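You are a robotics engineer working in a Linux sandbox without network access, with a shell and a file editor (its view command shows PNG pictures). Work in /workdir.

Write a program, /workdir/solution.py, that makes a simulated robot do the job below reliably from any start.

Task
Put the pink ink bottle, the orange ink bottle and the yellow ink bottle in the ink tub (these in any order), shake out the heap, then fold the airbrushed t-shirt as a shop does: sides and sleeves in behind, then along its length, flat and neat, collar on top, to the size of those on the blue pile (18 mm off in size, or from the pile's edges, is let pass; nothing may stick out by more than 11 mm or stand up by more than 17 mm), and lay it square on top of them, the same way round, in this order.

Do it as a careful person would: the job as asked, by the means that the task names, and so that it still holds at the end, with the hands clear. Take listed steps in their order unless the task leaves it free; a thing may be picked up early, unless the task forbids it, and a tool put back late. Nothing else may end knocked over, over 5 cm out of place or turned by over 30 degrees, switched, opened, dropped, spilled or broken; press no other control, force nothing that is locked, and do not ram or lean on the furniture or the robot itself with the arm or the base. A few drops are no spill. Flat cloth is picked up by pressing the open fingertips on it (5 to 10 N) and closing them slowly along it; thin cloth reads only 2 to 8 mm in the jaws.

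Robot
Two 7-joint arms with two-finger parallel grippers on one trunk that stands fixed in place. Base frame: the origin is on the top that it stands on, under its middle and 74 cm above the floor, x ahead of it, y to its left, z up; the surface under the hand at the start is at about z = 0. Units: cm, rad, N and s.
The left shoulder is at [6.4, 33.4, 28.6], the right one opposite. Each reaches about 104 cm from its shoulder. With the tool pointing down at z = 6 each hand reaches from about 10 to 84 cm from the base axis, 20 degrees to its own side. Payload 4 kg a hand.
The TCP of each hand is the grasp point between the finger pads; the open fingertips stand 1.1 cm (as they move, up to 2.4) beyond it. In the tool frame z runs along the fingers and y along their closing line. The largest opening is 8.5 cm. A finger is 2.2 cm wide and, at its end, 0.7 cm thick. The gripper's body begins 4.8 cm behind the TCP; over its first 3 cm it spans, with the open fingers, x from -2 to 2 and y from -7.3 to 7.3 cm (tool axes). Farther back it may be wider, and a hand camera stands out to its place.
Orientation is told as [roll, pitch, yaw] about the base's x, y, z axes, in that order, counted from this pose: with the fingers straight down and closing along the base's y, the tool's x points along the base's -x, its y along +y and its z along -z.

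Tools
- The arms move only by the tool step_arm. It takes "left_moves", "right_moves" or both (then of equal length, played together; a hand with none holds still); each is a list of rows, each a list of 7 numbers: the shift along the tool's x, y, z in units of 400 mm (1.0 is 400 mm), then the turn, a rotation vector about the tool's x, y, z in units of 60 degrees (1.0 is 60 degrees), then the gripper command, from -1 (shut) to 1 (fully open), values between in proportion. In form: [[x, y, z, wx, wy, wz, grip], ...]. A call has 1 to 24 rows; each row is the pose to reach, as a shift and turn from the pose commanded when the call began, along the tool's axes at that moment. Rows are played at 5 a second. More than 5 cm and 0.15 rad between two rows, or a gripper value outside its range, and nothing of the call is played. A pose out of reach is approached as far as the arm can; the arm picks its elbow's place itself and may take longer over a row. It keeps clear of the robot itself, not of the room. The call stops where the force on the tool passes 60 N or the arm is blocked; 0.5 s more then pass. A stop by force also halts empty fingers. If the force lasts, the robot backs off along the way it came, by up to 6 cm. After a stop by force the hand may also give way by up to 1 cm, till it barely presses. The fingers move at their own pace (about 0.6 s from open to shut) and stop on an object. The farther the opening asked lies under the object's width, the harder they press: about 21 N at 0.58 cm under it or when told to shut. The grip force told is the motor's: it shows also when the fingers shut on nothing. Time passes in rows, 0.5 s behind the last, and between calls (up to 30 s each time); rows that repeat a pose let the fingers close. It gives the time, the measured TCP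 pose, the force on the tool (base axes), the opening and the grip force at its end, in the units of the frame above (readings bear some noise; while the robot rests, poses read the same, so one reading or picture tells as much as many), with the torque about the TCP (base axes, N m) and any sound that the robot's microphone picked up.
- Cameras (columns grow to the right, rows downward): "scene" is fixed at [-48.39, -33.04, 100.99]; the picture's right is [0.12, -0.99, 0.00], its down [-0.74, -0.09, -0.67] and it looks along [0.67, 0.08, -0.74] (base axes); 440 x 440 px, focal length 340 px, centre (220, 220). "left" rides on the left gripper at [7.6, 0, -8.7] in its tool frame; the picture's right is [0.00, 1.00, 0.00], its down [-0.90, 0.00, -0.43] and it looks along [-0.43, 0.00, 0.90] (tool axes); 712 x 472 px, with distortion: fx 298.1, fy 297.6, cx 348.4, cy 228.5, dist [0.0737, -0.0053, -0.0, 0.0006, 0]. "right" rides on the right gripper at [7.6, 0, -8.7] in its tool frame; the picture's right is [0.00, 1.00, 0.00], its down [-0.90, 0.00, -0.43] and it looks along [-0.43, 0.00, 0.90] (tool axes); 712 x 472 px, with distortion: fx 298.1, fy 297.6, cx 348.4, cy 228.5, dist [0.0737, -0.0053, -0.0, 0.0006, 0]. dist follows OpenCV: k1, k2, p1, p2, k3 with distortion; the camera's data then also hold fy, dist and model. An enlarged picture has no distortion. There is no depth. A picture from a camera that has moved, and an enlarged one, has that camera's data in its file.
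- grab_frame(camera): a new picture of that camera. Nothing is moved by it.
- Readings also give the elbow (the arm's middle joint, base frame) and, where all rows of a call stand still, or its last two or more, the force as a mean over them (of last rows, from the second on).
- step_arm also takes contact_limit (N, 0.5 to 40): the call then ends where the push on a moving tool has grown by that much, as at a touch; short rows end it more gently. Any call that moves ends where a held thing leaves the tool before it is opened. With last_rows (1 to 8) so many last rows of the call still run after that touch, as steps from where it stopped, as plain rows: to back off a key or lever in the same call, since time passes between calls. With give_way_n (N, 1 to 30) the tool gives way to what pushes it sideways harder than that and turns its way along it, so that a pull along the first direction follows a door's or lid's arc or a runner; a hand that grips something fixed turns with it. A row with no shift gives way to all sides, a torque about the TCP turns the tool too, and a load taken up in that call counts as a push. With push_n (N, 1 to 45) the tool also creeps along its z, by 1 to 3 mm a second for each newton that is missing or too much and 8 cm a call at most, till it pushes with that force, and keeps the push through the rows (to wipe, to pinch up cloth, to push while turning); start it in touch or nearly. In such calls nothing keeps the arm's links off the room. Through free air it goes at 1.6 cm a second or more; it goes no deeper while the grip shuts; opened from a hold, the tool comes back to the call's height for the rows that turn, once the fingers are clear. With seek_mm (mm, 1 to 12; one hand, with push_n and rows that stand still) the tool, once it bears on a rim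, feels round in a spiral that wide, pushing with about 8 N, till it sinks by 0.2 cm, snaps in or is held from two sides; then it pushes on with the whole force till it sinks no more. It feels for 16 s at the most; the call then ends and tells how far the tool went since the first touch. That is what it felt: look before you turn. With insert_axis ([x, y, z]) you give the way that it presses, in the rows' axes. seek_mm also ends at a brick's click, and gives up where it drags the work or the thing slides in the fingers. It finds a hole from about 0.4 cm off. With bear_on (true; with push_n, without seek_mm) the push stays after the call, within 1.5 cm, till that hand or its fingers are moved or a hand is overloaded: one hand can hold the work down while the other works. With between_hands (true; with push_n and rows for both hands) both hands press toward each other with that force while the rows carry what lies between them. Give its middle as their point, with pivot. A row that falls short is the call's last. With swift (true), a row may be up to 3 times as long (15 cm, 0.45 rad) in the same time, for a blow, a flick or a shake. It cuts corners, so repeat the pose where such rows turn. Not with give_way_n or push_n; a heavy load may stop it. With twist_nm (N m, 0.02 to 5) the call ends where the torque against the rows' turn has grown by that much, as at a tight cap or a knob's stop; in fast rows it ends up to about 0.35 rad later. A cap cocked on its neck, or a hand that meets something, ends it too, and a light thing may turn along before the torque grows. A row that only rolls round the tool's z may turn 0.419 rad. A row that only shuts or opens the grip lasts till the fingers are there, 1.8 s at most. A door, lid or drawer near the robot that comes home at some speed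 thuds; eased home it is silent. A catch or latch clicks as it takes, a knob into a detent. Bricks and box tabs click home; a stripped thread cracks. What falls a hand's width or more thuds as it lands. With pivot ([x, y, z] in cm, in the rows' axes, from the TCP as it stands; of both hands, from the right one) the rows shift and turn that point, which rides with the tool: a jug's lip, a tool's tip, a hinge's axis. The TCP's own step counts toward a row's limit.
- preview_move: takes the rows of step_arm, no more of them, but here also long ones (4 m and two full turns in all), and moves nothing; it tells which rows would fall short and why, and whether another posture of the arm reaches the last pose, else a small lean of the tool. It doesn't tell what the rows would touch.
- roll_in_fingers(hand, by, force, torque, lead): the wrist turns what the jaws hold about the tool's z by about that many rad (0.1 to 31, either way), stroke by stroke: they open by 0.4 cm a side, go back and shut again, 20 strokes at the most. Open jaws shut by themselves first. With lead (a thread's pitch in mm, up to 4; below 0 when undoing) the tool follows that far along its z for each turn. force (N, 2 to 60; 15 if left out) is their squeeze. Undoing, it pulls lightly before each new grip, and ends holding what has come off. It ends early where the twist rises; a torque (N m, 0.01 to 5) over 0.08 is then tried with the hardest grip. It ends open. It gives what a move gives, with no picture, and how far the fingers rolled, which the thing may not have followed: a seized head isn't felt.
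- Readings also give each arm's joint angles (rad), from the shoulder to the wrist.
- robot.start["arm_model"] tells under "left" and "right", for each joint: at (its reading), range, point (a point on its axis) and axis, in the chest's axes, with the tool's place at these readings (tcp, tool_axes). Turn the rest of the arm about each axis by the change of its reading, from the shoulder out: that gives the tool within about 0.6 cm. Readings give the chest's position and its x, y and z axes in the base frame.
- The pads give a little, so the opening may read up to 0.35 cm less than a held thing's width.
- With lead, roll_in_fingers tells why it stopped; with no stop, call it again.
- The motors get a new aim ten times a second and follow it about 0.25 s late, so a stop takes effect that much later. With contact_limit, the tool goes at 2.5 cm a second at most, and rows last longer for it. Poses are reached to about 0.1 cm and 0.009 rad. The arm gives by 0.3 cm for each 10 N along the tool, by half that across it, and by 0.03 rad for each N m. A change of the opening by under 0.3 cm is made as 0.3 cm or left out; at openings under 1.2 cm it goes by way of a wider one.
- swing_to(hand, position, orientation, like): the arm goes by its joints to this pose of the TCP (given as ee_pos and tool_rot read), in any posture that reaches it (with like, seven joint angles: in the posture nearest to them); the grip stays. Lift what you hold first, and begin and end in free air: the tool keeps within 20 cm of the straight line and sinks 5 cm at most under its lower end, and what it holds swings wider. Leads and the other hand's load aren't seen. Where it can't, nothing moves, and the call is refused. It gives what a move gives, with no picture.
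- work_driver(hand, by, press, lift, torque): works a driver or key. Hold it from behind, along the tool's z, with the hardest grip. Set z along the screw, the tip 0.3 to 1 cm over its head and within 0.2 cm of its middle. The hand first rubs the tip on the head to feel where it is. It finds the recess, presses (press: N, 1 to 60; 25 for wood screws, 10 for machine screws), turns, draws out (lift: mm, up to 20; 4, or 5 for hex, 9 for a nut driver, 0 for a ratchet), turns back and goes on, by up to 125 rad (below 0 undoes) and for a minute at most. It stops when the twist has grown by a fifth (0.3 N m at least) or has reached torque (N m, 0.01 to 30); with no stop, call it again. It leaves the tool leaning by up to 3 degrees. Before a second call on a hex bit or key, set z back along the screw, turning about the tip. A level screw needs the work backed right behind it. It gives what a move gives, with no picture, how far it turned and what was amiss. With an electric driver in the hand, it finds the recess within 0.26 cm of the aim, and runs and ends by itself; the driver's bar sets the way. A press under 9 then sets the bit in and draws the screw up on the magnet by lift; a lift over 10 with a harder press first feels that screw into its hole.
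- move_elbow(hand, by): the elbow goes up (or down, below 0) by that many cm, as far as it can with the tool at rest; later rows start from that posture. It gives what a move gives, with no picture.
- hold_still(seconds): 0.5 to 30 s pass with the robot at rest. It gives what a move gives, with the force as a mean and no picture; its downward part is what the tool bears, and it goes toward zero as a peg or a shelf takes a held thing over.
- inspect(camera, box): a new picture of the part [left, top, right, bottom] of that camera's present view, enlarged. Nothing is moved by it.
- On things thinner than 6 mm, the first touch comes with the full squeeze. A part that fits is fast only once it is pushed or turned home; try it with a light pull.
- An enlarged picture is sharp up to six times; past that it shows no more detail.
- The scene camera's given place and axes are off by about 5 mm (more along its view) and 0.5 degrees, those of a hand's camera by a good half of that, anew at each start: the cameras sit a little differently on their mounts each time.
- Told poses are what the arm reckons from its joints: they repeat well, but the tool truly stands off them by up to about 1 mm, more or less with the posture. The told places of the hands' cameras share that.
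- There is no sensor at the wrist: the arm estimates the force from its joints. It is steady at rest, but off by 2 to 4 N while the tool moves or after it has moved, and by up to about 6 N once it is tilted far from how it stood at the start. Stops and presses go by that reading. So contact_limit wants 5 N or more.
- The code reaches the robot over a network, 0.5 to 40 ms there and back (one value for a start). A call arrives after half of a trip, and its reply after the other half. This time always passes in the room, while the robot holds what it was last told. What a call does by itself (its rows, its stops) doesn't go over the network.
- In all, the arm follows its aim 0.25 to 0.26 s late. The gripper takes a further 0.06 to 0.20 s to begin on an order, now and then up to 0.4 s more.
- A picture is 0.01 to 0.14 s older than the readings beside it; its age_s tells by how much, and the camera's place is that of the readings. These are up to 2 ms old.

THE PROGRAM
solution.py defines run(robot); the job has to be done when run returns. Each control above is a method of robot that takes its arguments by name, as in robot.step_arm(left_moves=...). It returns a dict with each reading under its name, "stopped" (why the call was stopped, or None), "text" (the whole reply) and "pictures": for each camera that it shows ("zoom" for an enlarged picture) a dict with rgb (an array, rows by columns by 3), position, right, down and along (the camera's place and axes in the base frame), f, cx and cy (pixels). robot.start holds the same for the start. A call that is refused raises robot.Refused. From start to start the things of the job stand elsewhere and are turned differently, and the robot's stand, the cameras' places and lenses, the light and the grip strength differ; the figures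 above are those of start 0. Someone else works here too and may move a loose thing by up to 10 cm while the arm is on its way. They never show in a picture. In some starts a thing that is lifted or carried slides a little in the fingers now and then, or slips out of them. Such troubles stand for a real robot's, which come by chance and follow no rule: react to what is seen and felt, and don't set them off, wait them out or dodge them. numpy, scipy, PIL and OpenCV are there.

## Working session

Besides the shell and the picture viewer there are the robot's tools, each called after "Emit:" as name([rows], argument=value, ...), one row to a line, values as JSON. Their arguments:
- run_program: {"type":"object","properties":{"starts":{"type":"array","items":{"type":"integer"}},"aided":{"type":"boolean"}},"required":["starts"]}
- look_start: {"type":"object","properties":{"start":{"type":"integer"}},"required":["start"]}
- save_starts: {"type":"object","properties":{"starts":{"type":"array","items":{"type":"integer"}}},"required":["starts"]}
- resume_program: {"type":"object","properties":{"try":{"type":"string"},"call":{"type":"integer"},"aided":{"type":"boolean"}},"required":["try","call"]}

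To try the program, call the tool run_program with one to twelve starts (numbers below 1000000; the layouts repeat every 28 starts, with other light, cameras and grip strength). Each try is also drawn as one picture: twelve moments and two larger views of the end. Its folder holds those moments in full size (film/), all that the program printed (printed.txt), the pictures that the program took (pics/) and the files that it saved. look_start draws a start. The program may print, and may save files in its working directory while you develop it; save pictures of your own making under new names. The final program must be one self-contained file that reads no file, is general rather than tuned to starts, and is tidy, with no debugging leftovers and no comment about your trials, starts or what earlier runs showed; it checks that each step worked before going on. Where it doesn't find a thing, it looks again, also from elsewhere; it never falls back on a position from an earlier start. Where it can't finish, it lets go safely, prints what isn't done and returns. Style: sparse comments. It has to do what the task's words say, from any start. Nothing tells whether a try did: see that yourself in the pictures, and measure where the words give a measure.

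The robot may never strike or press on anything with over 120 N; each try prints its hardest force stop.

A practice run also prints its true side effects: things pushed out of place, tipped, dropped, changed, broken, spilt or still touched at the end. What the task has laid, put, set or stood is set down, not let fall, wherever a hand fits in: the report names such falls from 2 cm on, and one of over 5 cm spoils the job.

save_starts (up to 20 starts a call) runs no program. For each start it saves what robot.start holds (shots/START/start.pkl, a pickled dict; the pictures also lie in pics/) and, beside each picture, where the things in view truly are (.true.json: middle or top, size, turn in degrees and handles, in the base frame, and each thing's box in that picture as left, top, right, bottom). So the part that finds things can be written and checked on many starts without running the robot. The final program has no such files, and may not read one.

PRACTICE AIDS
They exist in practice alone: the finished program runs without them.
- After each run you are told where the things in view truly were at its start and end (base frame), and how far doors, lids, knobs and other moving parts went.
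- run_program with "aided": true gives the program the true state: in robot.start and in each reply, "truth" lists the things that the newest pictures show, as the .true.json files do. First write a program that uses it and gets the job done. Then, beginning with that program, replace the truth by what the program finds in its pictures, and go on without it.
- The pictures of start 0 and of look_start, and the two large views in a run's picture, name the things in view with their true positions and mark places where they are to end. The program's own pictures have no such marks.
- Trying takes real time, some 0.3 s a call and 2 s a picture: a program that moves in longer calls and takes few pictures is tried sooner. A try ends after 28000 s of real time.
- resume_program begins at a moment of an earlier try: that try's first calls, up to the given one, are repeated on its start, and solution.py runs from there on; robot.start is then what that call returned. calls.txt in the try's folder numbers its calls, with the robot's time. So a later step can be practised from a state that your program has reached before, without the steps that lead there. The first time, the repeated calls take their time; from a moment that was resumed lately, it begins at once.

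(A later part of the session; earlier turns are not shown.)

```bash
cd /workdir; ls; ls src dev; wc -l src/*; cat src/p1_geom.py
```

```text
dev
pics
runs
shots
solution.py
src
start0
dev:
base0.py
col.py
e1.py
e2.py
k0.py
kin0.py
load.txt
maps.png
maps.py
mast.py
sheet.py
sheet0.png
sheet1.png
sheet2.png
t.png
t_bench.py
t_plan.py
tab.py
tr.py
u.py
xlog.py

src:
p1_geom.py
p2_vision.py
p3_rig.py
p5_plan.py
  259 src/p1_geom.py
  172 src/p2_vision.py
  267 src/p3_rig.py
  160 src/p5_plan.py
  858 total
"""Tidy the ink bottles away, shake out the t-shirt, fold it and lay it on the pile.

Lengths are in cm, angles in rad, all in the base frame. A hand's state is the vector
[x, y, z, yaw, lean x, lean y, opening]: yaw is where the camera side faces, lean is
the tilt of the fingers from straight down.
"""
import cv2
import numpy as np
from scipy import ndimage, optimize
from scipy.spatial.transform import Rotation

HANDS = ('left', 'right')
OTHER = {'left': 'right', 'right': 'left'}
SHOULDER = {'left': np.array([6., 33., 28.58]), 'right': np.array([6., -33., 28.58])}
JOINT_SIGN = {'left': np.array([-1, 1, 1, 1, 1, 1, 1]), 'right': np.array([1, 1, -1, 1, -1, 1, -1])}
UPPER_ARM, FOREARM, WRIST_TO_TCP = 42.08, 31.43, 30.95
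OPEN = 8.5
CAMERA_AT = np.array([7.6, 0., -8.7])
CAMERA_AXES = np.array([[0., 1., 0.], [-.903, 0., -.43], [-.43, 0., .903]])
MAST = np.array([[-.5 - .266 * (z - 12), 0., z, 2.8] for z in range(12, 80, 5)] + [[-14., 0., 88., 11.]])


class Failed(Exception):
    """A step that cannot be completed."""


# ---------------------------------------------------------------- geometry

def norm(v):
    return np.linalg.norm(v, axis=-1)


def unit(v):
    v = np.asarray(v, float)
    return v / (norm(v)[..., None] + 1e-9)


def wrap(a):
    return (a + np.pi) % (2 * np.pi) - np.pi


def heading(a):
    return np.stack([np.cos(a), np.sin(a)], -1)


def angle(v):
    v = np.asarray(v)
    return np.arctan2(v[..., 1], v[..., 0])


def perp(v):
    v = np.asarray(v)
    return np.stack([-v[..., 1], v[..., 0]], -1)


def at_height(xy, z):
    xy = np.asarray(xy, float)[..., :2]
    return np.concatenate([xy, np.broadcast_to(z, xy.shape[:-1])[..., None]], -1)


def product(*ranges):
    return np.stack(np.meshgrid(*ranges, indexing='ij'), -1).reshape(-1, len(ranges)).astype(float)


def to_world(frame, local):
    """Points given in a frame [x, y, angle], in the base frame."""
    frame, local = np.asarray(frame, float), np.asarray(local, float)
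    e = heading(frame[..., 2])
    return frame[..., :2] + local[..., :1] * e + local[..., 1:2] * perp(e)


def to_local(frame, points):
    frame = np.asarray(frame, float)
    e, d = heading(frame[..., 2]), np.asarray(points, float)[..., :2] - frame[..., :2]
    return np.stack([(d * e).sum(-1), (d * perp(e)).sum(-1)], -1)


def rot(x, y, z):
    v = np.stack(np.broadcast_arrays(x, y, z), -1).astype(float)
    return Rotation.from_rotvec(v.reshape(-1, 3)).as_matrix().reshape(v.shape[:-1] + (3, 3))


def state(xy, z, yaw, lean=(0., 0.), opening=OPEN):
    xy, lean = np.asarray(xy, float), np.asarray(lean, float)
    return np.stack(np.broadcast_arrays(xy[..., 0], xy[..., 1], z, yaw, lean[..., 0], lean[..., 1], opening),
                    -1).astype(float)


def changed(s, shift=(0., 0., 0.), z=None, opening=None):
    s = np.array(s, float)
    s[..., :len(shift)] += shift
    if z is not None:
        s[..., 2] = z
    if opening is not None:
        s[..., 6] = opening
    return s


def tool_axes(s):
    return rot(s[..., 5], -s[..., 4], 0) @ rot(0, 0, s[..., 3]) * [1, -1, -1]


def azimuth(hand, xy):
    return angle(np.asarray(xy)[..., :2] - SHOULDER[hand][:2])


def tip_length(opening):
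    """How far the fingertips stand beyond the TCP."""
    return 2.4 - 1.3 * (np.maximum(np.asarray(opening) - 1., 0) / 7.5) ** 2.15


# ---------------------------------------------------------------- the arms and the room

HAND_BALLS = np.array([  # x, y, share of the opening added to y, z, radius (tool frame)
    [0, 0, 0, -31, 6.], [0, 0, 0, -24, 4.9], [0, 0, 0, -18, 4.7], [0, 0, 0, -12, 4.2], [0, 0, 0, -8.5, 3.6],
    [5.5, 3, 0, -17, 2.4], [5.5, -3, 0, -17, 2.4], [7.4, 0, 0, -10, 2.8],
    [0, 3.6, .18, -7, 2.2], [0, -3.6, -.18, -7, 2.2], [0, 1.3, .5, -3, 1.4], [0, -1.3, -.5, -3, 1.4],
    [0, .4, .5, .3, 1.], [0, -.4, -.5, .3, 1.]])
BALL_RADII = np.r_[7.5, 7., 7., 7., 7.8, 6., 5.5, 5.5, HAND_BALLS[:, 4]]


def posture(hand, s):
    """Elbow-up joint angles, the centres of the balls that fill the arm, and the slack to its limits."""
    shoulder, axes = SHOULDER[hand], tool_axes(s)
    wrist = s[..., :3] - WRIST_TO_TCP * axes[..., 2]
    v = wrist - shoulder
    reach = norm(v)
    q1 = angle(v)
    q4 = np.arccos(np.clip((reach ** 2 - UPPER_ARM ** 2 - FOREARM ** 2) / (2 * UPPER_ARM * FOREARM), -1, 1))
    q2 = np.arctan2(norm(v[..., :2]), v[..., 2]) - np.arctan2(FOREARM * np.sin(q4), UPPER_ARM + FOREARM * np.cos(q4))
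    m = rot(0, -q2 - q4, 0) @ rot(0, 0, -q1) @ axes
    q5, q6 = angle(m[..., :2, 2]), np.arccos(np.clip(m[..., 2, 2], -1, 1))
    q7 = np.arctan2(-m[..., 2, 1], m[..., 2, 0])
    elbow = shoulder + UPPER_ARM * at_height(heading(q1) * np.sin(q2)[..., None], np.cos(q2))
    local = np.stack(np.broadcast_arrays(HAND_BALLS[:, 0], HAND_BALLS[:, 1] + HAND_BALLS[:, 2] * s[..., 6:],
                                         HAND_BALLS[:, 3]), -1)
    balls = np.concatenate([
        shoulder + (elbow - shoulder)[..., None, :] * np.linspace(0, 1, 5)[:, None],
        elbow[..., None, :] + (wrist - elbow)[..., None, :] * np.array([.25, .5, .75])[:, None],
        s[..., None, :3] + local @ np.swapaxes(axes, -1, -2)], -2)
    wound = np.abs(s[..., 3] - q1)
    joints = np.min([2.7 - np.abs(q1), 2.1 - q2, 2.3 - np.abs(q5), 2. - q6, q6 - .2, 2.85 - np.abs(q7), 3.3 - wound], 0)
    slack = np.min([1.5 * (72.8 - reach), 1.5 * (reach - 25.), norm(v[..., :2]) - 12., 25 * joints], 0)
    return np.stack([q1, q2, 0 * q1, q4, q5, q6, q7], -1) * JOINT_SIGN[hand], balls, slack


def arm_gap(balls, other):
    gap = norm(balls[..., :, None, :] - other[..., None, :, :]) - BALL_RADII[:, None] - BALL_RADII
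    return gap.min((-1, -2)) - 2.5


class Block:
    """An upright prism on the bench: a rectangle with rounded corners, and a height."""

    def __init__(self, frame, size, height, radius=0.):
        self.frame, self.size = np.array(frame, float), np.array(size, float)
        self.height, self.radius = height, radius

    @property
    def xy(self):
        return self.frame[:2]

    def distance(self, xy):
        d = np.abs(to_local(self.frame, xy)) - self.size / 2
        return norm(np.maximum(d, 0)) + np.minimum(d.max(-1), 0) - self.radius

    def corners(self):
        return to_world(self.frame, np.array([[1, 1], [-1, 1], [-1, -1], [1, -1]]) * (self.size / 2 + self.radius))


class Room:
    """The bench, the walls along it and whatever stands on it."""

    def __init__(self, bench, walls):
        self.bench, self.walls = bench, walls
        self.things = {'mast': Block([-2, 0, 0], [12, 2], 12.5, 3.5)}
        for hand in HANDS:
            self.things[hand] = Block([*SHOULDER[hand][:2], 0], [0, 0], 28., 5.2)

    def wall_gap(self, xy):
        across = to_local(self.bench.frame, xy)[..., 1]
        return np.min([self.bench.size[1] / 2 - side * across for side in self.walls], 0)

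    def free(self, xy, overhang=0., ignore=()):
        """How far a point on the bench is from everything that cloth should not lie on."""
        gaps = [thing.distance(xy) for name, thing in self.things.items() if name not in ignore]
        return np.min(gaps + [self.wall_gap(xy), overhang - self.bench.distance(xy)], 0)

    def margin(self, hand, s, other=None, ignore=()):
        """The least of the arm's slack to its limits and its clearance from the room and the other arm."""
        _, balls, slack = posture(hand, s)
        gaps = [slack, (self.wall_gap(balls[..., 3:, :]) - BALL_RADII[3:]).min(-1) - .7,
                3 * (balls[..., :-4, 2] - BALL_RADII[:-4]).min(-1)]
        low, radii = balls[..., 5:, :], BALL_RADII[5:]
        for name, thing in self.things.items():
            if name not in ignore:
                side, above = thing.distance(low), low[..., 2] - thing.height
                gap = np.hypot(np.maximum(side, 0), np.maximum(above, 0)) - radii
                gaps.append(gap.min(-1) - 1. if thing.height > 12 else 2 * gap.min(-1))
        flat = balls[..., 3:, :]
        nearest = np.clip((flat - MAST[0, :3]) @ unit(MAST[-2, :3] - MAST[0, :3]), 0, 70)[..., None]
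        pole = norm(flat - MAST[0, :3] - nearest * unit(MAST[-2, :3] - MAST[0, :3])) - MAST[0, 3]
        gaps.append((np.minimum(pole, norm(flat - MAST[-1, :3]) - MAST[-1, 3]) - BALL_RADII[3:]).min(-1) - 1.5)
        gaps.append((norm(flat - SHOULDER[OTHER[hand]]) - BALL_RADII[3:]).min(-1) - 9.)
        if other is not None:
            gaps.append(arm_gap(balls, posture(OTHER[hand], other)[1]))
        return np.min(gaps, 0)


def subdivide(keys, step=4.6, turn=.135):
    """Rows that lead through the key states of one or both hands, in step with each other."""
    keys = {hand: np.asarray(k, float) for hand, k in keys.items()}
    counts = 1
    for k in keys.values():
        d = np.diff(k, axis=0)
        spin = np.hypot(d[:, 3], norm(d[:, 4:6])) + .3 * np.abs(d[:, 3]) * norm(k[1:, 4:6]).clip(0, 1) * (norm(d[:, 4:6]) > 0)
        counts = np.maximum(counts, np.ceil(np.maximum(norm(d[:, :3]) / step, spin / turn) - 1e-6).astype(int))
    return {hand: np.concatenate([np.linspace(a, b, n + 1)[1:] for a, b, n in zip(k, k[1:], counts)])
            for hand, k in keys.items()}


def arc(hand, a, b, radius=None, n=7):
    """Key states from a to b that swing round the shoulder."""
    centre, t = SHOULDER[hand][:2], np.linspace(0, 1, n)
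    az = np.linspace(azimuth(hand, a), azimuth(hand, b), n)
    r = np.linspace(norm(a[:2] - centre), norm(b[:2] - centre), n)
    if radius is not None:
        r += (radius - r) * np.minimum(1, 3 * np.minimum(t, 1 - t))
    keys = np.linspace(a, b, n)
    keys[:, :2] = centre + r[:, None] * heading(az)
    lean = np.linspace(to_local([0, 0, az[0]], a[4:6]), to_local([0, 0, az[-1]], b[4:6]), n)
    keys[:, 4:6] = lean[:, :1] * heading(az) + lean[:, 1:] * perp(heading(az))
    return keys


LEANS = product(np.arange(-.45, 1.55, .15), [-.5, -.25, 0., .25, .5])


def fit_leans(room, hand, keys, fixed=(0,), other=None, ignore=()):
    """The keys with the least and smoothest leans that keep the arm clear and in reach, and their cost."""
    keys = np.asarray(keys, float)
    out = heading(azimuth(hand, keys))[:, None]
    options = np.repeat(keys[:, None], len(LEANS), 1)
    options[..., 4:6] = LEANS[:, :1] * out + LEANS[:, 1:] * perp(out)
    for i in fixed:
        options[i] = keys[i]
    margin = room.margin(hand, options, None if other is None else np.broadcast_to(other, keys.shape)[:, None], ignore)
    cost = norm(options[..., 4:6]) ** 2 + .12 * np.maximum(5 - margin, 0) ** 2
    total, links = cost[0], []
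    for i in range(1, len(keys)):
        length = max(norm(keys[i, :3] - keys[i - 1, :3]), 1.)
        step = total[:, None] + 40 / length * norm(options[i - 1, :, None, 4:6] - options[i, None, :, 4:6]) ** 2
        links.append(step.argmin(0))
        total = step.min(0) + cost[i]
    chosen = [total.argmin()]
    for link in links[::-1]:
        chosen.append(link[chosen[-1]])
    return options[np.arange(len(keys)), chosen[::-1]], total.min()
```

```bash
cd /workdir; cat src/p2_vision.py src/p3_rig.py
```

```text
# ---------------------------------------------------------------- pictures

class View:
    """A picture with its camera; colours are told relative to the green of the bench."""

    def __init__(self, picture, hand=None, bench_colour=None):
        self.rgb = np.asarray(picture['rgb'])
        self.position = np.array(picture['position'], float)
        self.axes = np.array([picture[k] for k in ('right', 'down', 'along')], float)
        self.focal = np.array([picture['f'], picture.get('fy') or picture['f']])
        self.centre = np.array([picture['cx'], picture['cy']])
        self.dist = np.zeros(5) if picture.get('dist') is None else np.array(picture['dist'], float)
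        self.hand, self.hiders = hand, np.zeros((0, 4))
        log = np.log(cv2.GaussianBlur(self.rgb.astype(np.float32), (0, 0), .8) + 6)
        self.light = log.mean(-1)
        colour = np.stack([2 * log[..., 1] - log[..., 0] - log[..., 2], log[..., 2] - log[..., 0]], -1)
        self.bench_colour = self._bench_colour(colour, bench_colour)
        self.green, self.blue = np.moveaxis(colour - self.bench_colour, -1, 0)

    def _bench_colour(self, colour, known):
        colour = colour[::3, ::3][self.light[::3, ::3] > 3.9]
        estimate = known
        if known is None:
            greenish = colour[(colour[:, 0] > .24) & (np.abs(colour[:, 1] - .08) < .28)]
            estimate = np.median(greenish, 0) if len(greenish) > 300 else np.array([.37, .08])
        for _ in range(3):
            near = colour[norm(colour - estimate) < .11]
            if len(near) > 800:
                estimate = np.median(near, 0)
        return estimate

    def pixel(self, points):
        d = (np.asarray(points, float) - self.position) @ self.axes.T
        xy = d[..., :2] / np.maximum(d[..., 2:], 1e-3)
        r2 = np.minimum((xy ** 2).sum(-1, keepdims=True), 4)
        xy = xy * (1 + self.dist[0] * r2 + self.dist[1] * r2 ** 2)
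        return np.clip(xy * self.focal + self.centre, -9999, 9999)

    def ray(self, pixels):
        seen = (np.asarray(pixels, float) - self.centre) / self.focal
        xy = seen
        for _ in range(8):
            r2 = (xy ** 2).sum(-1, keepdims=True)
            xy = seen / (1 + self.dist[0] * r2 + self.dist[1] * r2 ** 2)
        return unit(at_height(xy, 1.) @ self.axes)

    def ground(self, pixels, z=0.):
        ray = self.ray(pixels)
        return self.position[:2] + ray[..., :2] * (z - self.position[2]) / np.minimum(ray[..., 2:], -1e-3)

    def sample(self, layer, points):
        uv = self.pixel(points).astype(np.float32)
        values = ndimage.map_coordinates(np.asarray(layer, np.float32), [uv[..., 1], uv[..., 0]], order=1)
        return values

    def sees(self, points):
        points = np.asarray(points, float)
        uv = self.pixel(points)
        seen = ((uv >= 1) & (uv <= np.array(self.rgb.shape[1::-1]) - 2)).all(-1)
        d = points - self.position
        if self.hand:
            seen &= past_fingers(d @ self.axes.T)
        length = norm(d)
        for *centre, radius in self.hiders:
            offset = np.array(centre) - self.position
            along = np.clip(d @ offset / length, 0, length)
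            seen &= offset @ offset - 2 * along * (d @ offset) / length + along ** 2 > radius ** 2
        return seen

    def bench(self):
        return (np.abs(self.green) < .15) & (np.abs(self.blue) < .15)

    def shirt_blue(self):
        return (self.blue - .3 * self.green > .19) & (self.blue > .1) & (self.green > -.6)

    def warm(self):
        return self.blue < -.42

    def pink(self):
        return self.green < -.7

    def grey(self):
        return (np.abs(self.green + .35) < .18) & (np.abs(self.blue + .09) < .16)


def past_fingers(d):
    """Whether directions in a hand camera's axes pass the open gripper."""
    x, y = np.abs(d[..., 0]) / np.maximum(d[..., 2], 1e-3), d[..., 1] / np.maximum(d[..., 2], 1e-3)
    return (d[..., 2] > 0) & ((y < .12) | ((x < .29) & (y < .55)) | ((x > .7) & (y < .36)))


class Grid:
    """A top-down raster of part of the bench."""

    def __init__(self, points, border, cell):
        points = np.asarray(points, float).reshape(-1, 2)
        self.origin, self.cell = points.min(0) - border, cell
        rows, columns = np.ceil((np.ptp(points, axis=0) + 2 * border) / cell).astype(int)
        self.xy = self.origin + cell * product(range(rows), range(columns)).reshape(rows, columns, 2)

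    def sample(self, layer, xy, outside=0.):
        index = (np.asarray(xy, float)[..., :2] - self.origin) / self.cell
        flat = index.reshape(-1, 2).T
        return ndimage.map_coordinates(np.asarray(layer, np.float32), flat, order=1, cval=outside).reshape(index.shape[:-1])

    def blend(self, views, layer_of, z=0.):
        """The views' layers merged at height z, steep and sharp views first, and where any of them sees."""
        points = at_height(self.xy, z)
        total, weight = 0., 0.
        for view in views:
            d = view.position - points
            w = view.sees(points) * (view.focal[0] / 5 / norm(d) * (d[..., 2] / norm(d)) ** 2) ** 4
            total, weight = total + w * view.sample(layer_of(view), points), weight + w
        return total / np.maximum(weight, 1e-12), weight > 0

    def disc(self, radius):
        size = 2 * int(round(radius / self.cell)) + 1
        return cv2.getStructuringElement(cv2.MORPH_ELLIPSE, (size, size))

    def opened(self, mask, radius):
        return cv2.morphologyEx(mask.astype(np.uint8), cv2.MORPH_OPEN, self.disc(radius)) > 0

    def closed(self, mask, radius):
        return cv2.morphologyEx(mask.astype(np.uint8), cv2.MORPH_CLOSE, self.disc(radius)) > 0

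    def parts(self, mask, least):
        """The connected parts of at least that area, largest first."""
        labels, _ = ndimage.label(mask)
        areas = np.bincount(labels.ravel())[1:] * self.cell ** 2
        return [labels == i + 1 for i in np.argsort(-areas) if areas[i] >= least]

    def area(self, mask):
        return mask.sum() * self.cell ** 2

    def outline(self, mask):
        contours, _ = cv2.findContours(mask.astype(np.uint8), cv2.RETR_EXTERNAL, cv2.CHAIN_APPROX_NONE)
        return self.origin + self.cell * max(contours, key=len)[:, 0, ::-1]

    def depth(self, mask):
        """Signed distance from the mask's edge, positive inside."""
        return self.cell * (ndimage.distance_transform_edt(mask) - ndimage.distance_transform_edt(~mask) + .5 - mask)


def block_round(points, height):
    """The smallest rectangle round the points, its first axis the longer one."""
    centre, size, turn = cv2.minAreaRect(np.asarray(points, np.float32))
    if size[0] < size[1]:
        size, turn = size[::-1], turn + 90
    return Block([*centre, np.radians(turn)], size, height)


def find_bench(views):
    """The bench's top, and the long sides of it that may have a wall (a wall shades the top beside it)."""
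    grid = Grid([[-110, -130], [130, 130]], 0, .5)
    parts = grid.parts(grid.opened(grid.blend(views, View.bench)[0] > .5, 1.5), 300)
    if not parts:
        raise Failed('the bench is not in sight')
    bench = block_round(np.concatenate([grid.outline(part) for part in parts]), 0.)
    half, shade = bench.size / 2, {}
    for side in (-1, 1):
        along = np.arange(5 - half[0], half[0] - 5)
        rim, inner = (at_height(to_world(bench.frame, product(along, [side * (half[1] - inset)])), 0.) for inset in (2, 16))
        darker = []
        for view in views:
            good = np.all([view.sees(p) & (view.sample(view.bench(), p) > .5) for p in (rim, inner)], 0)
            darker.extend((view.sample(view.light, inner) - view.sample(view.light, rim))[good])
        shade[side] = np.median(darker) if len(darker) > 10 else 0.
        if any(side * to_local(bench.frame, view.position)[1] > half[1] + 2 for view in views):
            shade[side] = -1.
    return bench, [side for side in shade if shade[side] > shade[-side] - .05]


# ---------------------------------------------------------------- moving and looking

class Script:
    """Rows for one or both hands, built up piece by piece."""

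    def __init__(self, start):
        self.last = {hand: np.array(s, float) for hand, s in start.items()}
        self.rows = {hand: np.zeros((0, 7)) for hand in start}

    def to(self, keys, step=4.6, turn=.135):
        keys = {hand: np.vstack([self.last[hand], keys[hand]]) for hand in self.last}
        for hand, rows in subdivide(keys, step, turn).items():
            self.rows[hand], self.last[hand] = np.vstack([self.rows[hand], rows]), rows[-1]
        return self

    def by(self, shift=(0., 0., 0.), z=None, opening=None, step=4.6):
        return self.to({hand: changed(s, shift, z, opening) for hand, s in self.last.items()}, step)

    def wait(self, rows):
        for _ in range(rows):
            self.by()
        return self


class Rig:
    """The robot: keeps track of what each hand was told, and plans its moves through free air."""

    def __init__(self, robot):
        self.robot, self.reading = robot, dict(robot.start)
        self.aim, self.colours, self.room, self.posts = {}, {}, None, {}
        for hand in HANDS:
            self.aim[hand] = self.measured(hand)

    def measured(self, hand):
        r = self.reading
        axes = Rotation.from_euler('xyz', r[hand + '_tool_rot']).as_matrix() * [-1, 1, -1]
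        lean = unit(axes[:2, 2]) * np.arccos(np.clip(-axes[2, 2], -1, 1))
        yaw = angle((rot(-lean[1], lean[0], 0) @ axes)[:2, 0])
        position = np.array(r[hand + '_ee_pos'], float)
        if hand in self.aim:
            near, opening = self.aim[hand][3], self.aim[hand][6]
        else:
            near = azimuth(hand, position) - .8 * JOINT_SIGN[hand][6] * r[hand + '_joint angles'][6]
            opening = min(self.width(hand), OPEN)
        return state(position, position[2], near + wrap(yaw - near), lean, opening)

    def width(self, hand):
        return self.reading[hand + '_width']

    def force(self, hand):
        return np.array(self.reading[hand + '_force'], float)

    def call(self, tool, **arguments):
        reply = getattr(self.robot, tool)(**arguments)
        self.reading.update(reply)
        return reply

    def script(self, *hands):
        return Script({hand: self.aim[hand] for hand in hands})

    def play(self, script, **options):
        """Plays the rows; returns why they were stopped, or None."""
        count = len(next(iter(script.rows.values())))
        for first in range(0, count, 24):
            moves = {}
            for hand, rows in script.rows.items():
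                rows, axes = rows[first:first + 24], tool_axes(self.aim[hand])
                turn = Rotation.from_matrix(axes.T @ tool_axes(rows)).as_rotvec()
                grip = np.clip(2 * rows[:, 6:] / OPEN - 1, -1, 1)
                moves[hand + '_moves'] = np.hstack([(rows[:, :3] - self.aim[hand][:3]) @ axes / 40,
                                                    turn / (np.pi / 3), grip]).tolist()
            stopped = self.call('step_arm', **moves, **options)['stopped']
            for hand, rows in script.rows.items():
                rows = rows[first:first + 24]
                if stopped:
                    rows = rows[:1 + norm(rows[:, :3] - self.reading[hand + '_ee_pos']).argmin()]
                self.aim[hand] = rows[-1].copy()
                error = self.measured(hand) - self.aim[hand]
                if stopped or 'push_n' in options or norm(error[:3]) > 1.2 or norm(error[3:6]) > .06:
                    self.aim[hand] += error
                elif self.aim[hand][2] > 8 and self.aim[hand][6] > 3:
                    self.aim[hand] += .5 * error
            if stopped:
                return stopped
        return None

    def margin(self, rows, ignore=(), alone=False):
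        """Row by row, the least margin of the hands that move."""
        return np.min([self.room.margin(hand, s, None if alone else rows.get(OTHER[hand], self.aim[OTHER[hand]]), ignore)
                       for hand, s in rows.items()], 0)

    def unwind(self):
        """Rolls each hand until its camera faces away from its shoulder, the middle of the wrist's range."""
        keys = {}
        for hand in HANDS:
            keys[hand] = self.aim[hand].copy()
            keys[hand][3], keys[hand][6] = azimuth(hand, keys[hand]), OPEN
        self.play(self.script(*HANDS).to(keys))

    def way(self, hand, goal, start=None, other=None, floor=0., ignore=()):
        """The shortest clear way to a state, as a script, and its margin."""
        start = self.aim[hand] if start is None else start
        ends = self.room.margin(hand, np.array([start, goal]), other, ignore)
        need, best = min(2.5, ends.min() - .2), None
        lowest = max(floor, min(start[2], goal[2]) + 3, 10.)
        options = [[goal]] if min(start[2], goal[2]) >= max(floor, 10.) else []
        for radius in (None, 52., 62.):
            for z in (lowest, max(lowest, 20.), max(lowest, 30.), max(lowest, 42.)):
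                a, b = changed(start, z=max(start[2], z)), changed(goal, z=max(goal[2], z))
                a[6] = goal[6] if start[6] > goal[6] > 3 else start[6]
                options.append(np.vstack([arc(hand, a, b, radius), goal]))
        for refit in (False, True):
            for keys in options[::3] if refit else options:
                if refit:
                    keys = fit_leans(self.room, hand, np.vstack([start, keys]), (0, -1), other, ignore)[0][1:]
                script = Script({hand: start}).to({hand: keys})
                margin = self.room.margin(hand, script.rows[hand], other, ignore).min()
                score = 30 * min(margin - need, 0) - len(script.rows[hand])
                if best is None or score > best[0]:
                    best = score, script, margin
            if best[2] >= need:
                break
        return best[1], best[2] - min(need, 0.)

    def travel(self, hand, goal, floor=0., ignore=(), sight=None):
        """Takes a hand to a state through free air; the other arm first makes room if it has to."""
        script, margin = self.way(hand, goal, None, self.aim[OTHER[hand]], floor, ignore)
        if margin < 1. or sight is not None:
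            alone, free = self.way(hand, goal, None, None, floor, ignore)
            if self.make_room(OTHER[hand], (alone if free > margin + .5 else script).rows[hand], sight):
                script, margin = self.way(hand, goal, None, self.aim[OTHER[hand]], floor, ignore)
        if margin < -.5:
            raise Failed(f'the {hand} arm finds no clear way')
        stopped = self.play(script)
        if norm(self.aim[hand][:3] - goal[:3]) > 1 and not stopped:
            self.swing(hand, goal)
        if norm(self.aim[hand][:3] - goal[:3]) > 1:
            raise Failed(f'the {hand} arm did not get there ({stopped})')

    def swing(self, hand, goal):
        orientation = Rotation.from_matrix(tool_axes(goal) * [-1, 1, -1]).as_euler('xyz')
        try:
            self.call('swing_to', hand=hand, position=goal[:3].tolist(), orientation=orientation.tolist(),
                      like=posture(hand, goal)[0].tolist())
        except self.robot.Refused:
            return
        self.aim[hand] = self.measured(hand)

    def posts_of(self, hand):
        """Clear states high over the bench, to look from or to wait at."""
        if hand not in self.posts:
            az, r, z, out, side, roll = product(np.arange(-2.4, 2.5, .2), [34, 43, 52, 61, 70, 79], [26, 38, 50, 62, 72],
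                                                [.1, .4, .7, 1.], [-.4, 0, .4], [-1.6, -.8, 0, .8, 1.6]).T
            e = heading(az)
            posts = state(SHOULDER[hand][:2] + r[:, None] * e, z, az + roll, out[:, None] * e + side[:, None] * perp(e))
            posts = posts[self.room.bench.distance(posts) < 12]
            self.posts[hand] = posts[self.room.margin(hand, posts) > 4]
        return self.posts[hand]

    def effort(self, hand, states):
        d = states - self.aim[hand]
        return np.maximum(norm(d[..., :3]), 33 * norm(d[..., 3:6]))

    def make_room(self, hand, rows, sight=None):
        """Moves an idle hand off the other arm's rows and its lines of sight; says whether it had to."""
        busy = posture(OTHER[hand], rows[np.linspace(0, len(rows) - 1, min(len(rows), 14)).astype(int)])[1]

        def room_left(states):
            balls = posture(hand, states)[1]
            gap = np.min([arm_gap(balls, b) for b in busy], 0)
            if sight is not None:
                gap = np.minimum(gap, (norm(balls[..., 3:, None, :] - sight) - BALL_RADII[3:, None]).min((-1, -2)))
            return gap

        if room_left(self.aim[hand]) > 3:
            return False
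        posts = self.posts_of(hand)
        posts = posts[np.abs(posts[:, 3] - azimuth(hand, posts)) < .1][::2]
        score = np.minimum(room_left(posts), 12) - .03 * self.effort(hand, posts)
        for goal in posts[np.argsort(-score)[:40:4]]:
            script, margin = self.way(hand, goal, None, self.aim[OTHER[hand]])
            if margin > 0:
                self.play(script)
                return True
        return False

    def view(self, camera, picture=None):
        picture = picture or self.call('grab_frame', camera=camera)['pictures'][camera]
        view = View(picture, camera if camera in HANDS else None, self.colours.get(camera))
        self.colours[camera] = view.bench_colour
        hiders = [MAST, [[-2, 0, 6, 8.5]]]
        for hand in HANDS:
            balls = np.column_stack([posture(hand, self.aim[hand])[1], BALL_RADII])
            hiders += [balls[:5] if hand == camera else balls, [[*SHOULDER[hand][:2], z, 5.8] for z in range(2, 27, 6)]]
        view.hiders = np.concatenate(hiders)
        return view

    def zoom(self, view, points):
        """An enlarged picture of the points from where the view was just taken."""
        camera, size = view.hand or 'scene', np.array(view.rgb.shape[1::-1])
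        uv = view.pixel(points)
        low, high = np.clip(uv.min(0) - 6, 0, size - 40), np.clip(uv.max(0) + 6, 40, size)
        box = [int(v) for v in (*low, *np.maximum(high, low + 39))]
        return self.view(camera, self.call('inspect', camera=camera, box=box)['pictures']['zoom'])

    def sight(self, hand, posts, points):
        """How well each point is seen from each post: 0 if hidden, more if near and from above."""
        axes = tool_axes(posts)
        eye = posts[:, :3] + axes @ CAMERA_AT
        d = points - eye[:, None]
        local = d @ (axes @ CAMERA_AXES.T)
        x, y = (local[..., i] / np.maximum(local[..., 2], 1e-3) for i in (0, 1))
        seen = (local[..., 2] > 0) & (np.abs(x) < 1.) & (y > -.68) & ((y < .09) | ((np.abs(x) < .25) & (y < .48)))
        length = norm(d)
        for foot, radius in [(SHOULDER[h][:2], 8.) for h in HANDS] + [(np.array([-2., 0.]), 5.)]:
            t = np.clip(((foot - eye[:, None, :2]) * d[..., :2]).sum(-1) / (norm(d[..., :2]) ** 2 + 1e-6), 0, 1)
            nearest = eye[:, None] + t[..., None] * d
            seen &= (norm(nearest[..., :2] - foot) > radius) | (t > .97)
        return seen * (d[..., 2] / length) ** 2 * (50 / length) ** .5

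    def look(self, points, hands=HANDS, avoid=()):
        """Goes where the points are best seen from, and returns the view."""
        options = []
        for hand in hands:
            posts = self.posts_of(hand)
            sight = self.sight(hand, posts, points)
            score = (sight > 0).mean(1) * 2 + sight.mean(1) - .0012 * self.effort(hand, posts)
            for place in avoid:
                score -= .6 * (norm(posts[:, :3] - place[:3]) < 22)
            options += [(score[i], hand, posts[i]) for i in np.argsort(-score)[:12:3]]
        for _, hand, post in sorted(options, key=lambda option: -option[0]):
            eye = post[:3] + tool_axes(post) @ CAMERA_AT
            some = points[np.linspace(0, len(points) - 1, min(len(points), 12)).astype(int)]
            try:
                self.travel(hand, post, sight=np.linspace(eye, some, 8).reshape(-1, 3))
            except Failed:
                continue
            return self.view(hand)
        raise Failed('no place to look from')

    def survey(self, views):
        """Adds views from both hands until the bench is covered."""
        half = self.room.bench.size / 2
        spots = at_height(to_world(self.room.bench.frame, product(np.linspace(-half[0] - 3, half[0] + 3, 24),
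                                                                 np.linspace(2 - half[1], half[1] - 2, 11))), 0.)
        spots = spots[self.room.free(spots, 9) > 1]
        known = np.zeros(len(spots))
        for _ in range(5):
            options = []
            for hand in HANDS:
                posts = self.posts_of(hand)[::3]
                gain = np.maximum(np.minimum(self.sight(hand, posts, spots), .55) - known, 0).mean(1)
                gain -= .0002 * self.effort(hand, posts)
                options += [(gain[i], hand, posts[i]) for i in np.argsort(-gain)[:9:3]]
            for gain, hand, post in sorted(options, key=lambda option: -option[0]):
                if gain < .012:
                    return views
                try:
                    self.travel(hand, post)
                except Failed:
                    continue
                views.append(self.view(hand))
                known = np.maximum(known, self.sight(hand, post[None], spots)[0] * views[-1].sees(spots))
                break
        return views
```

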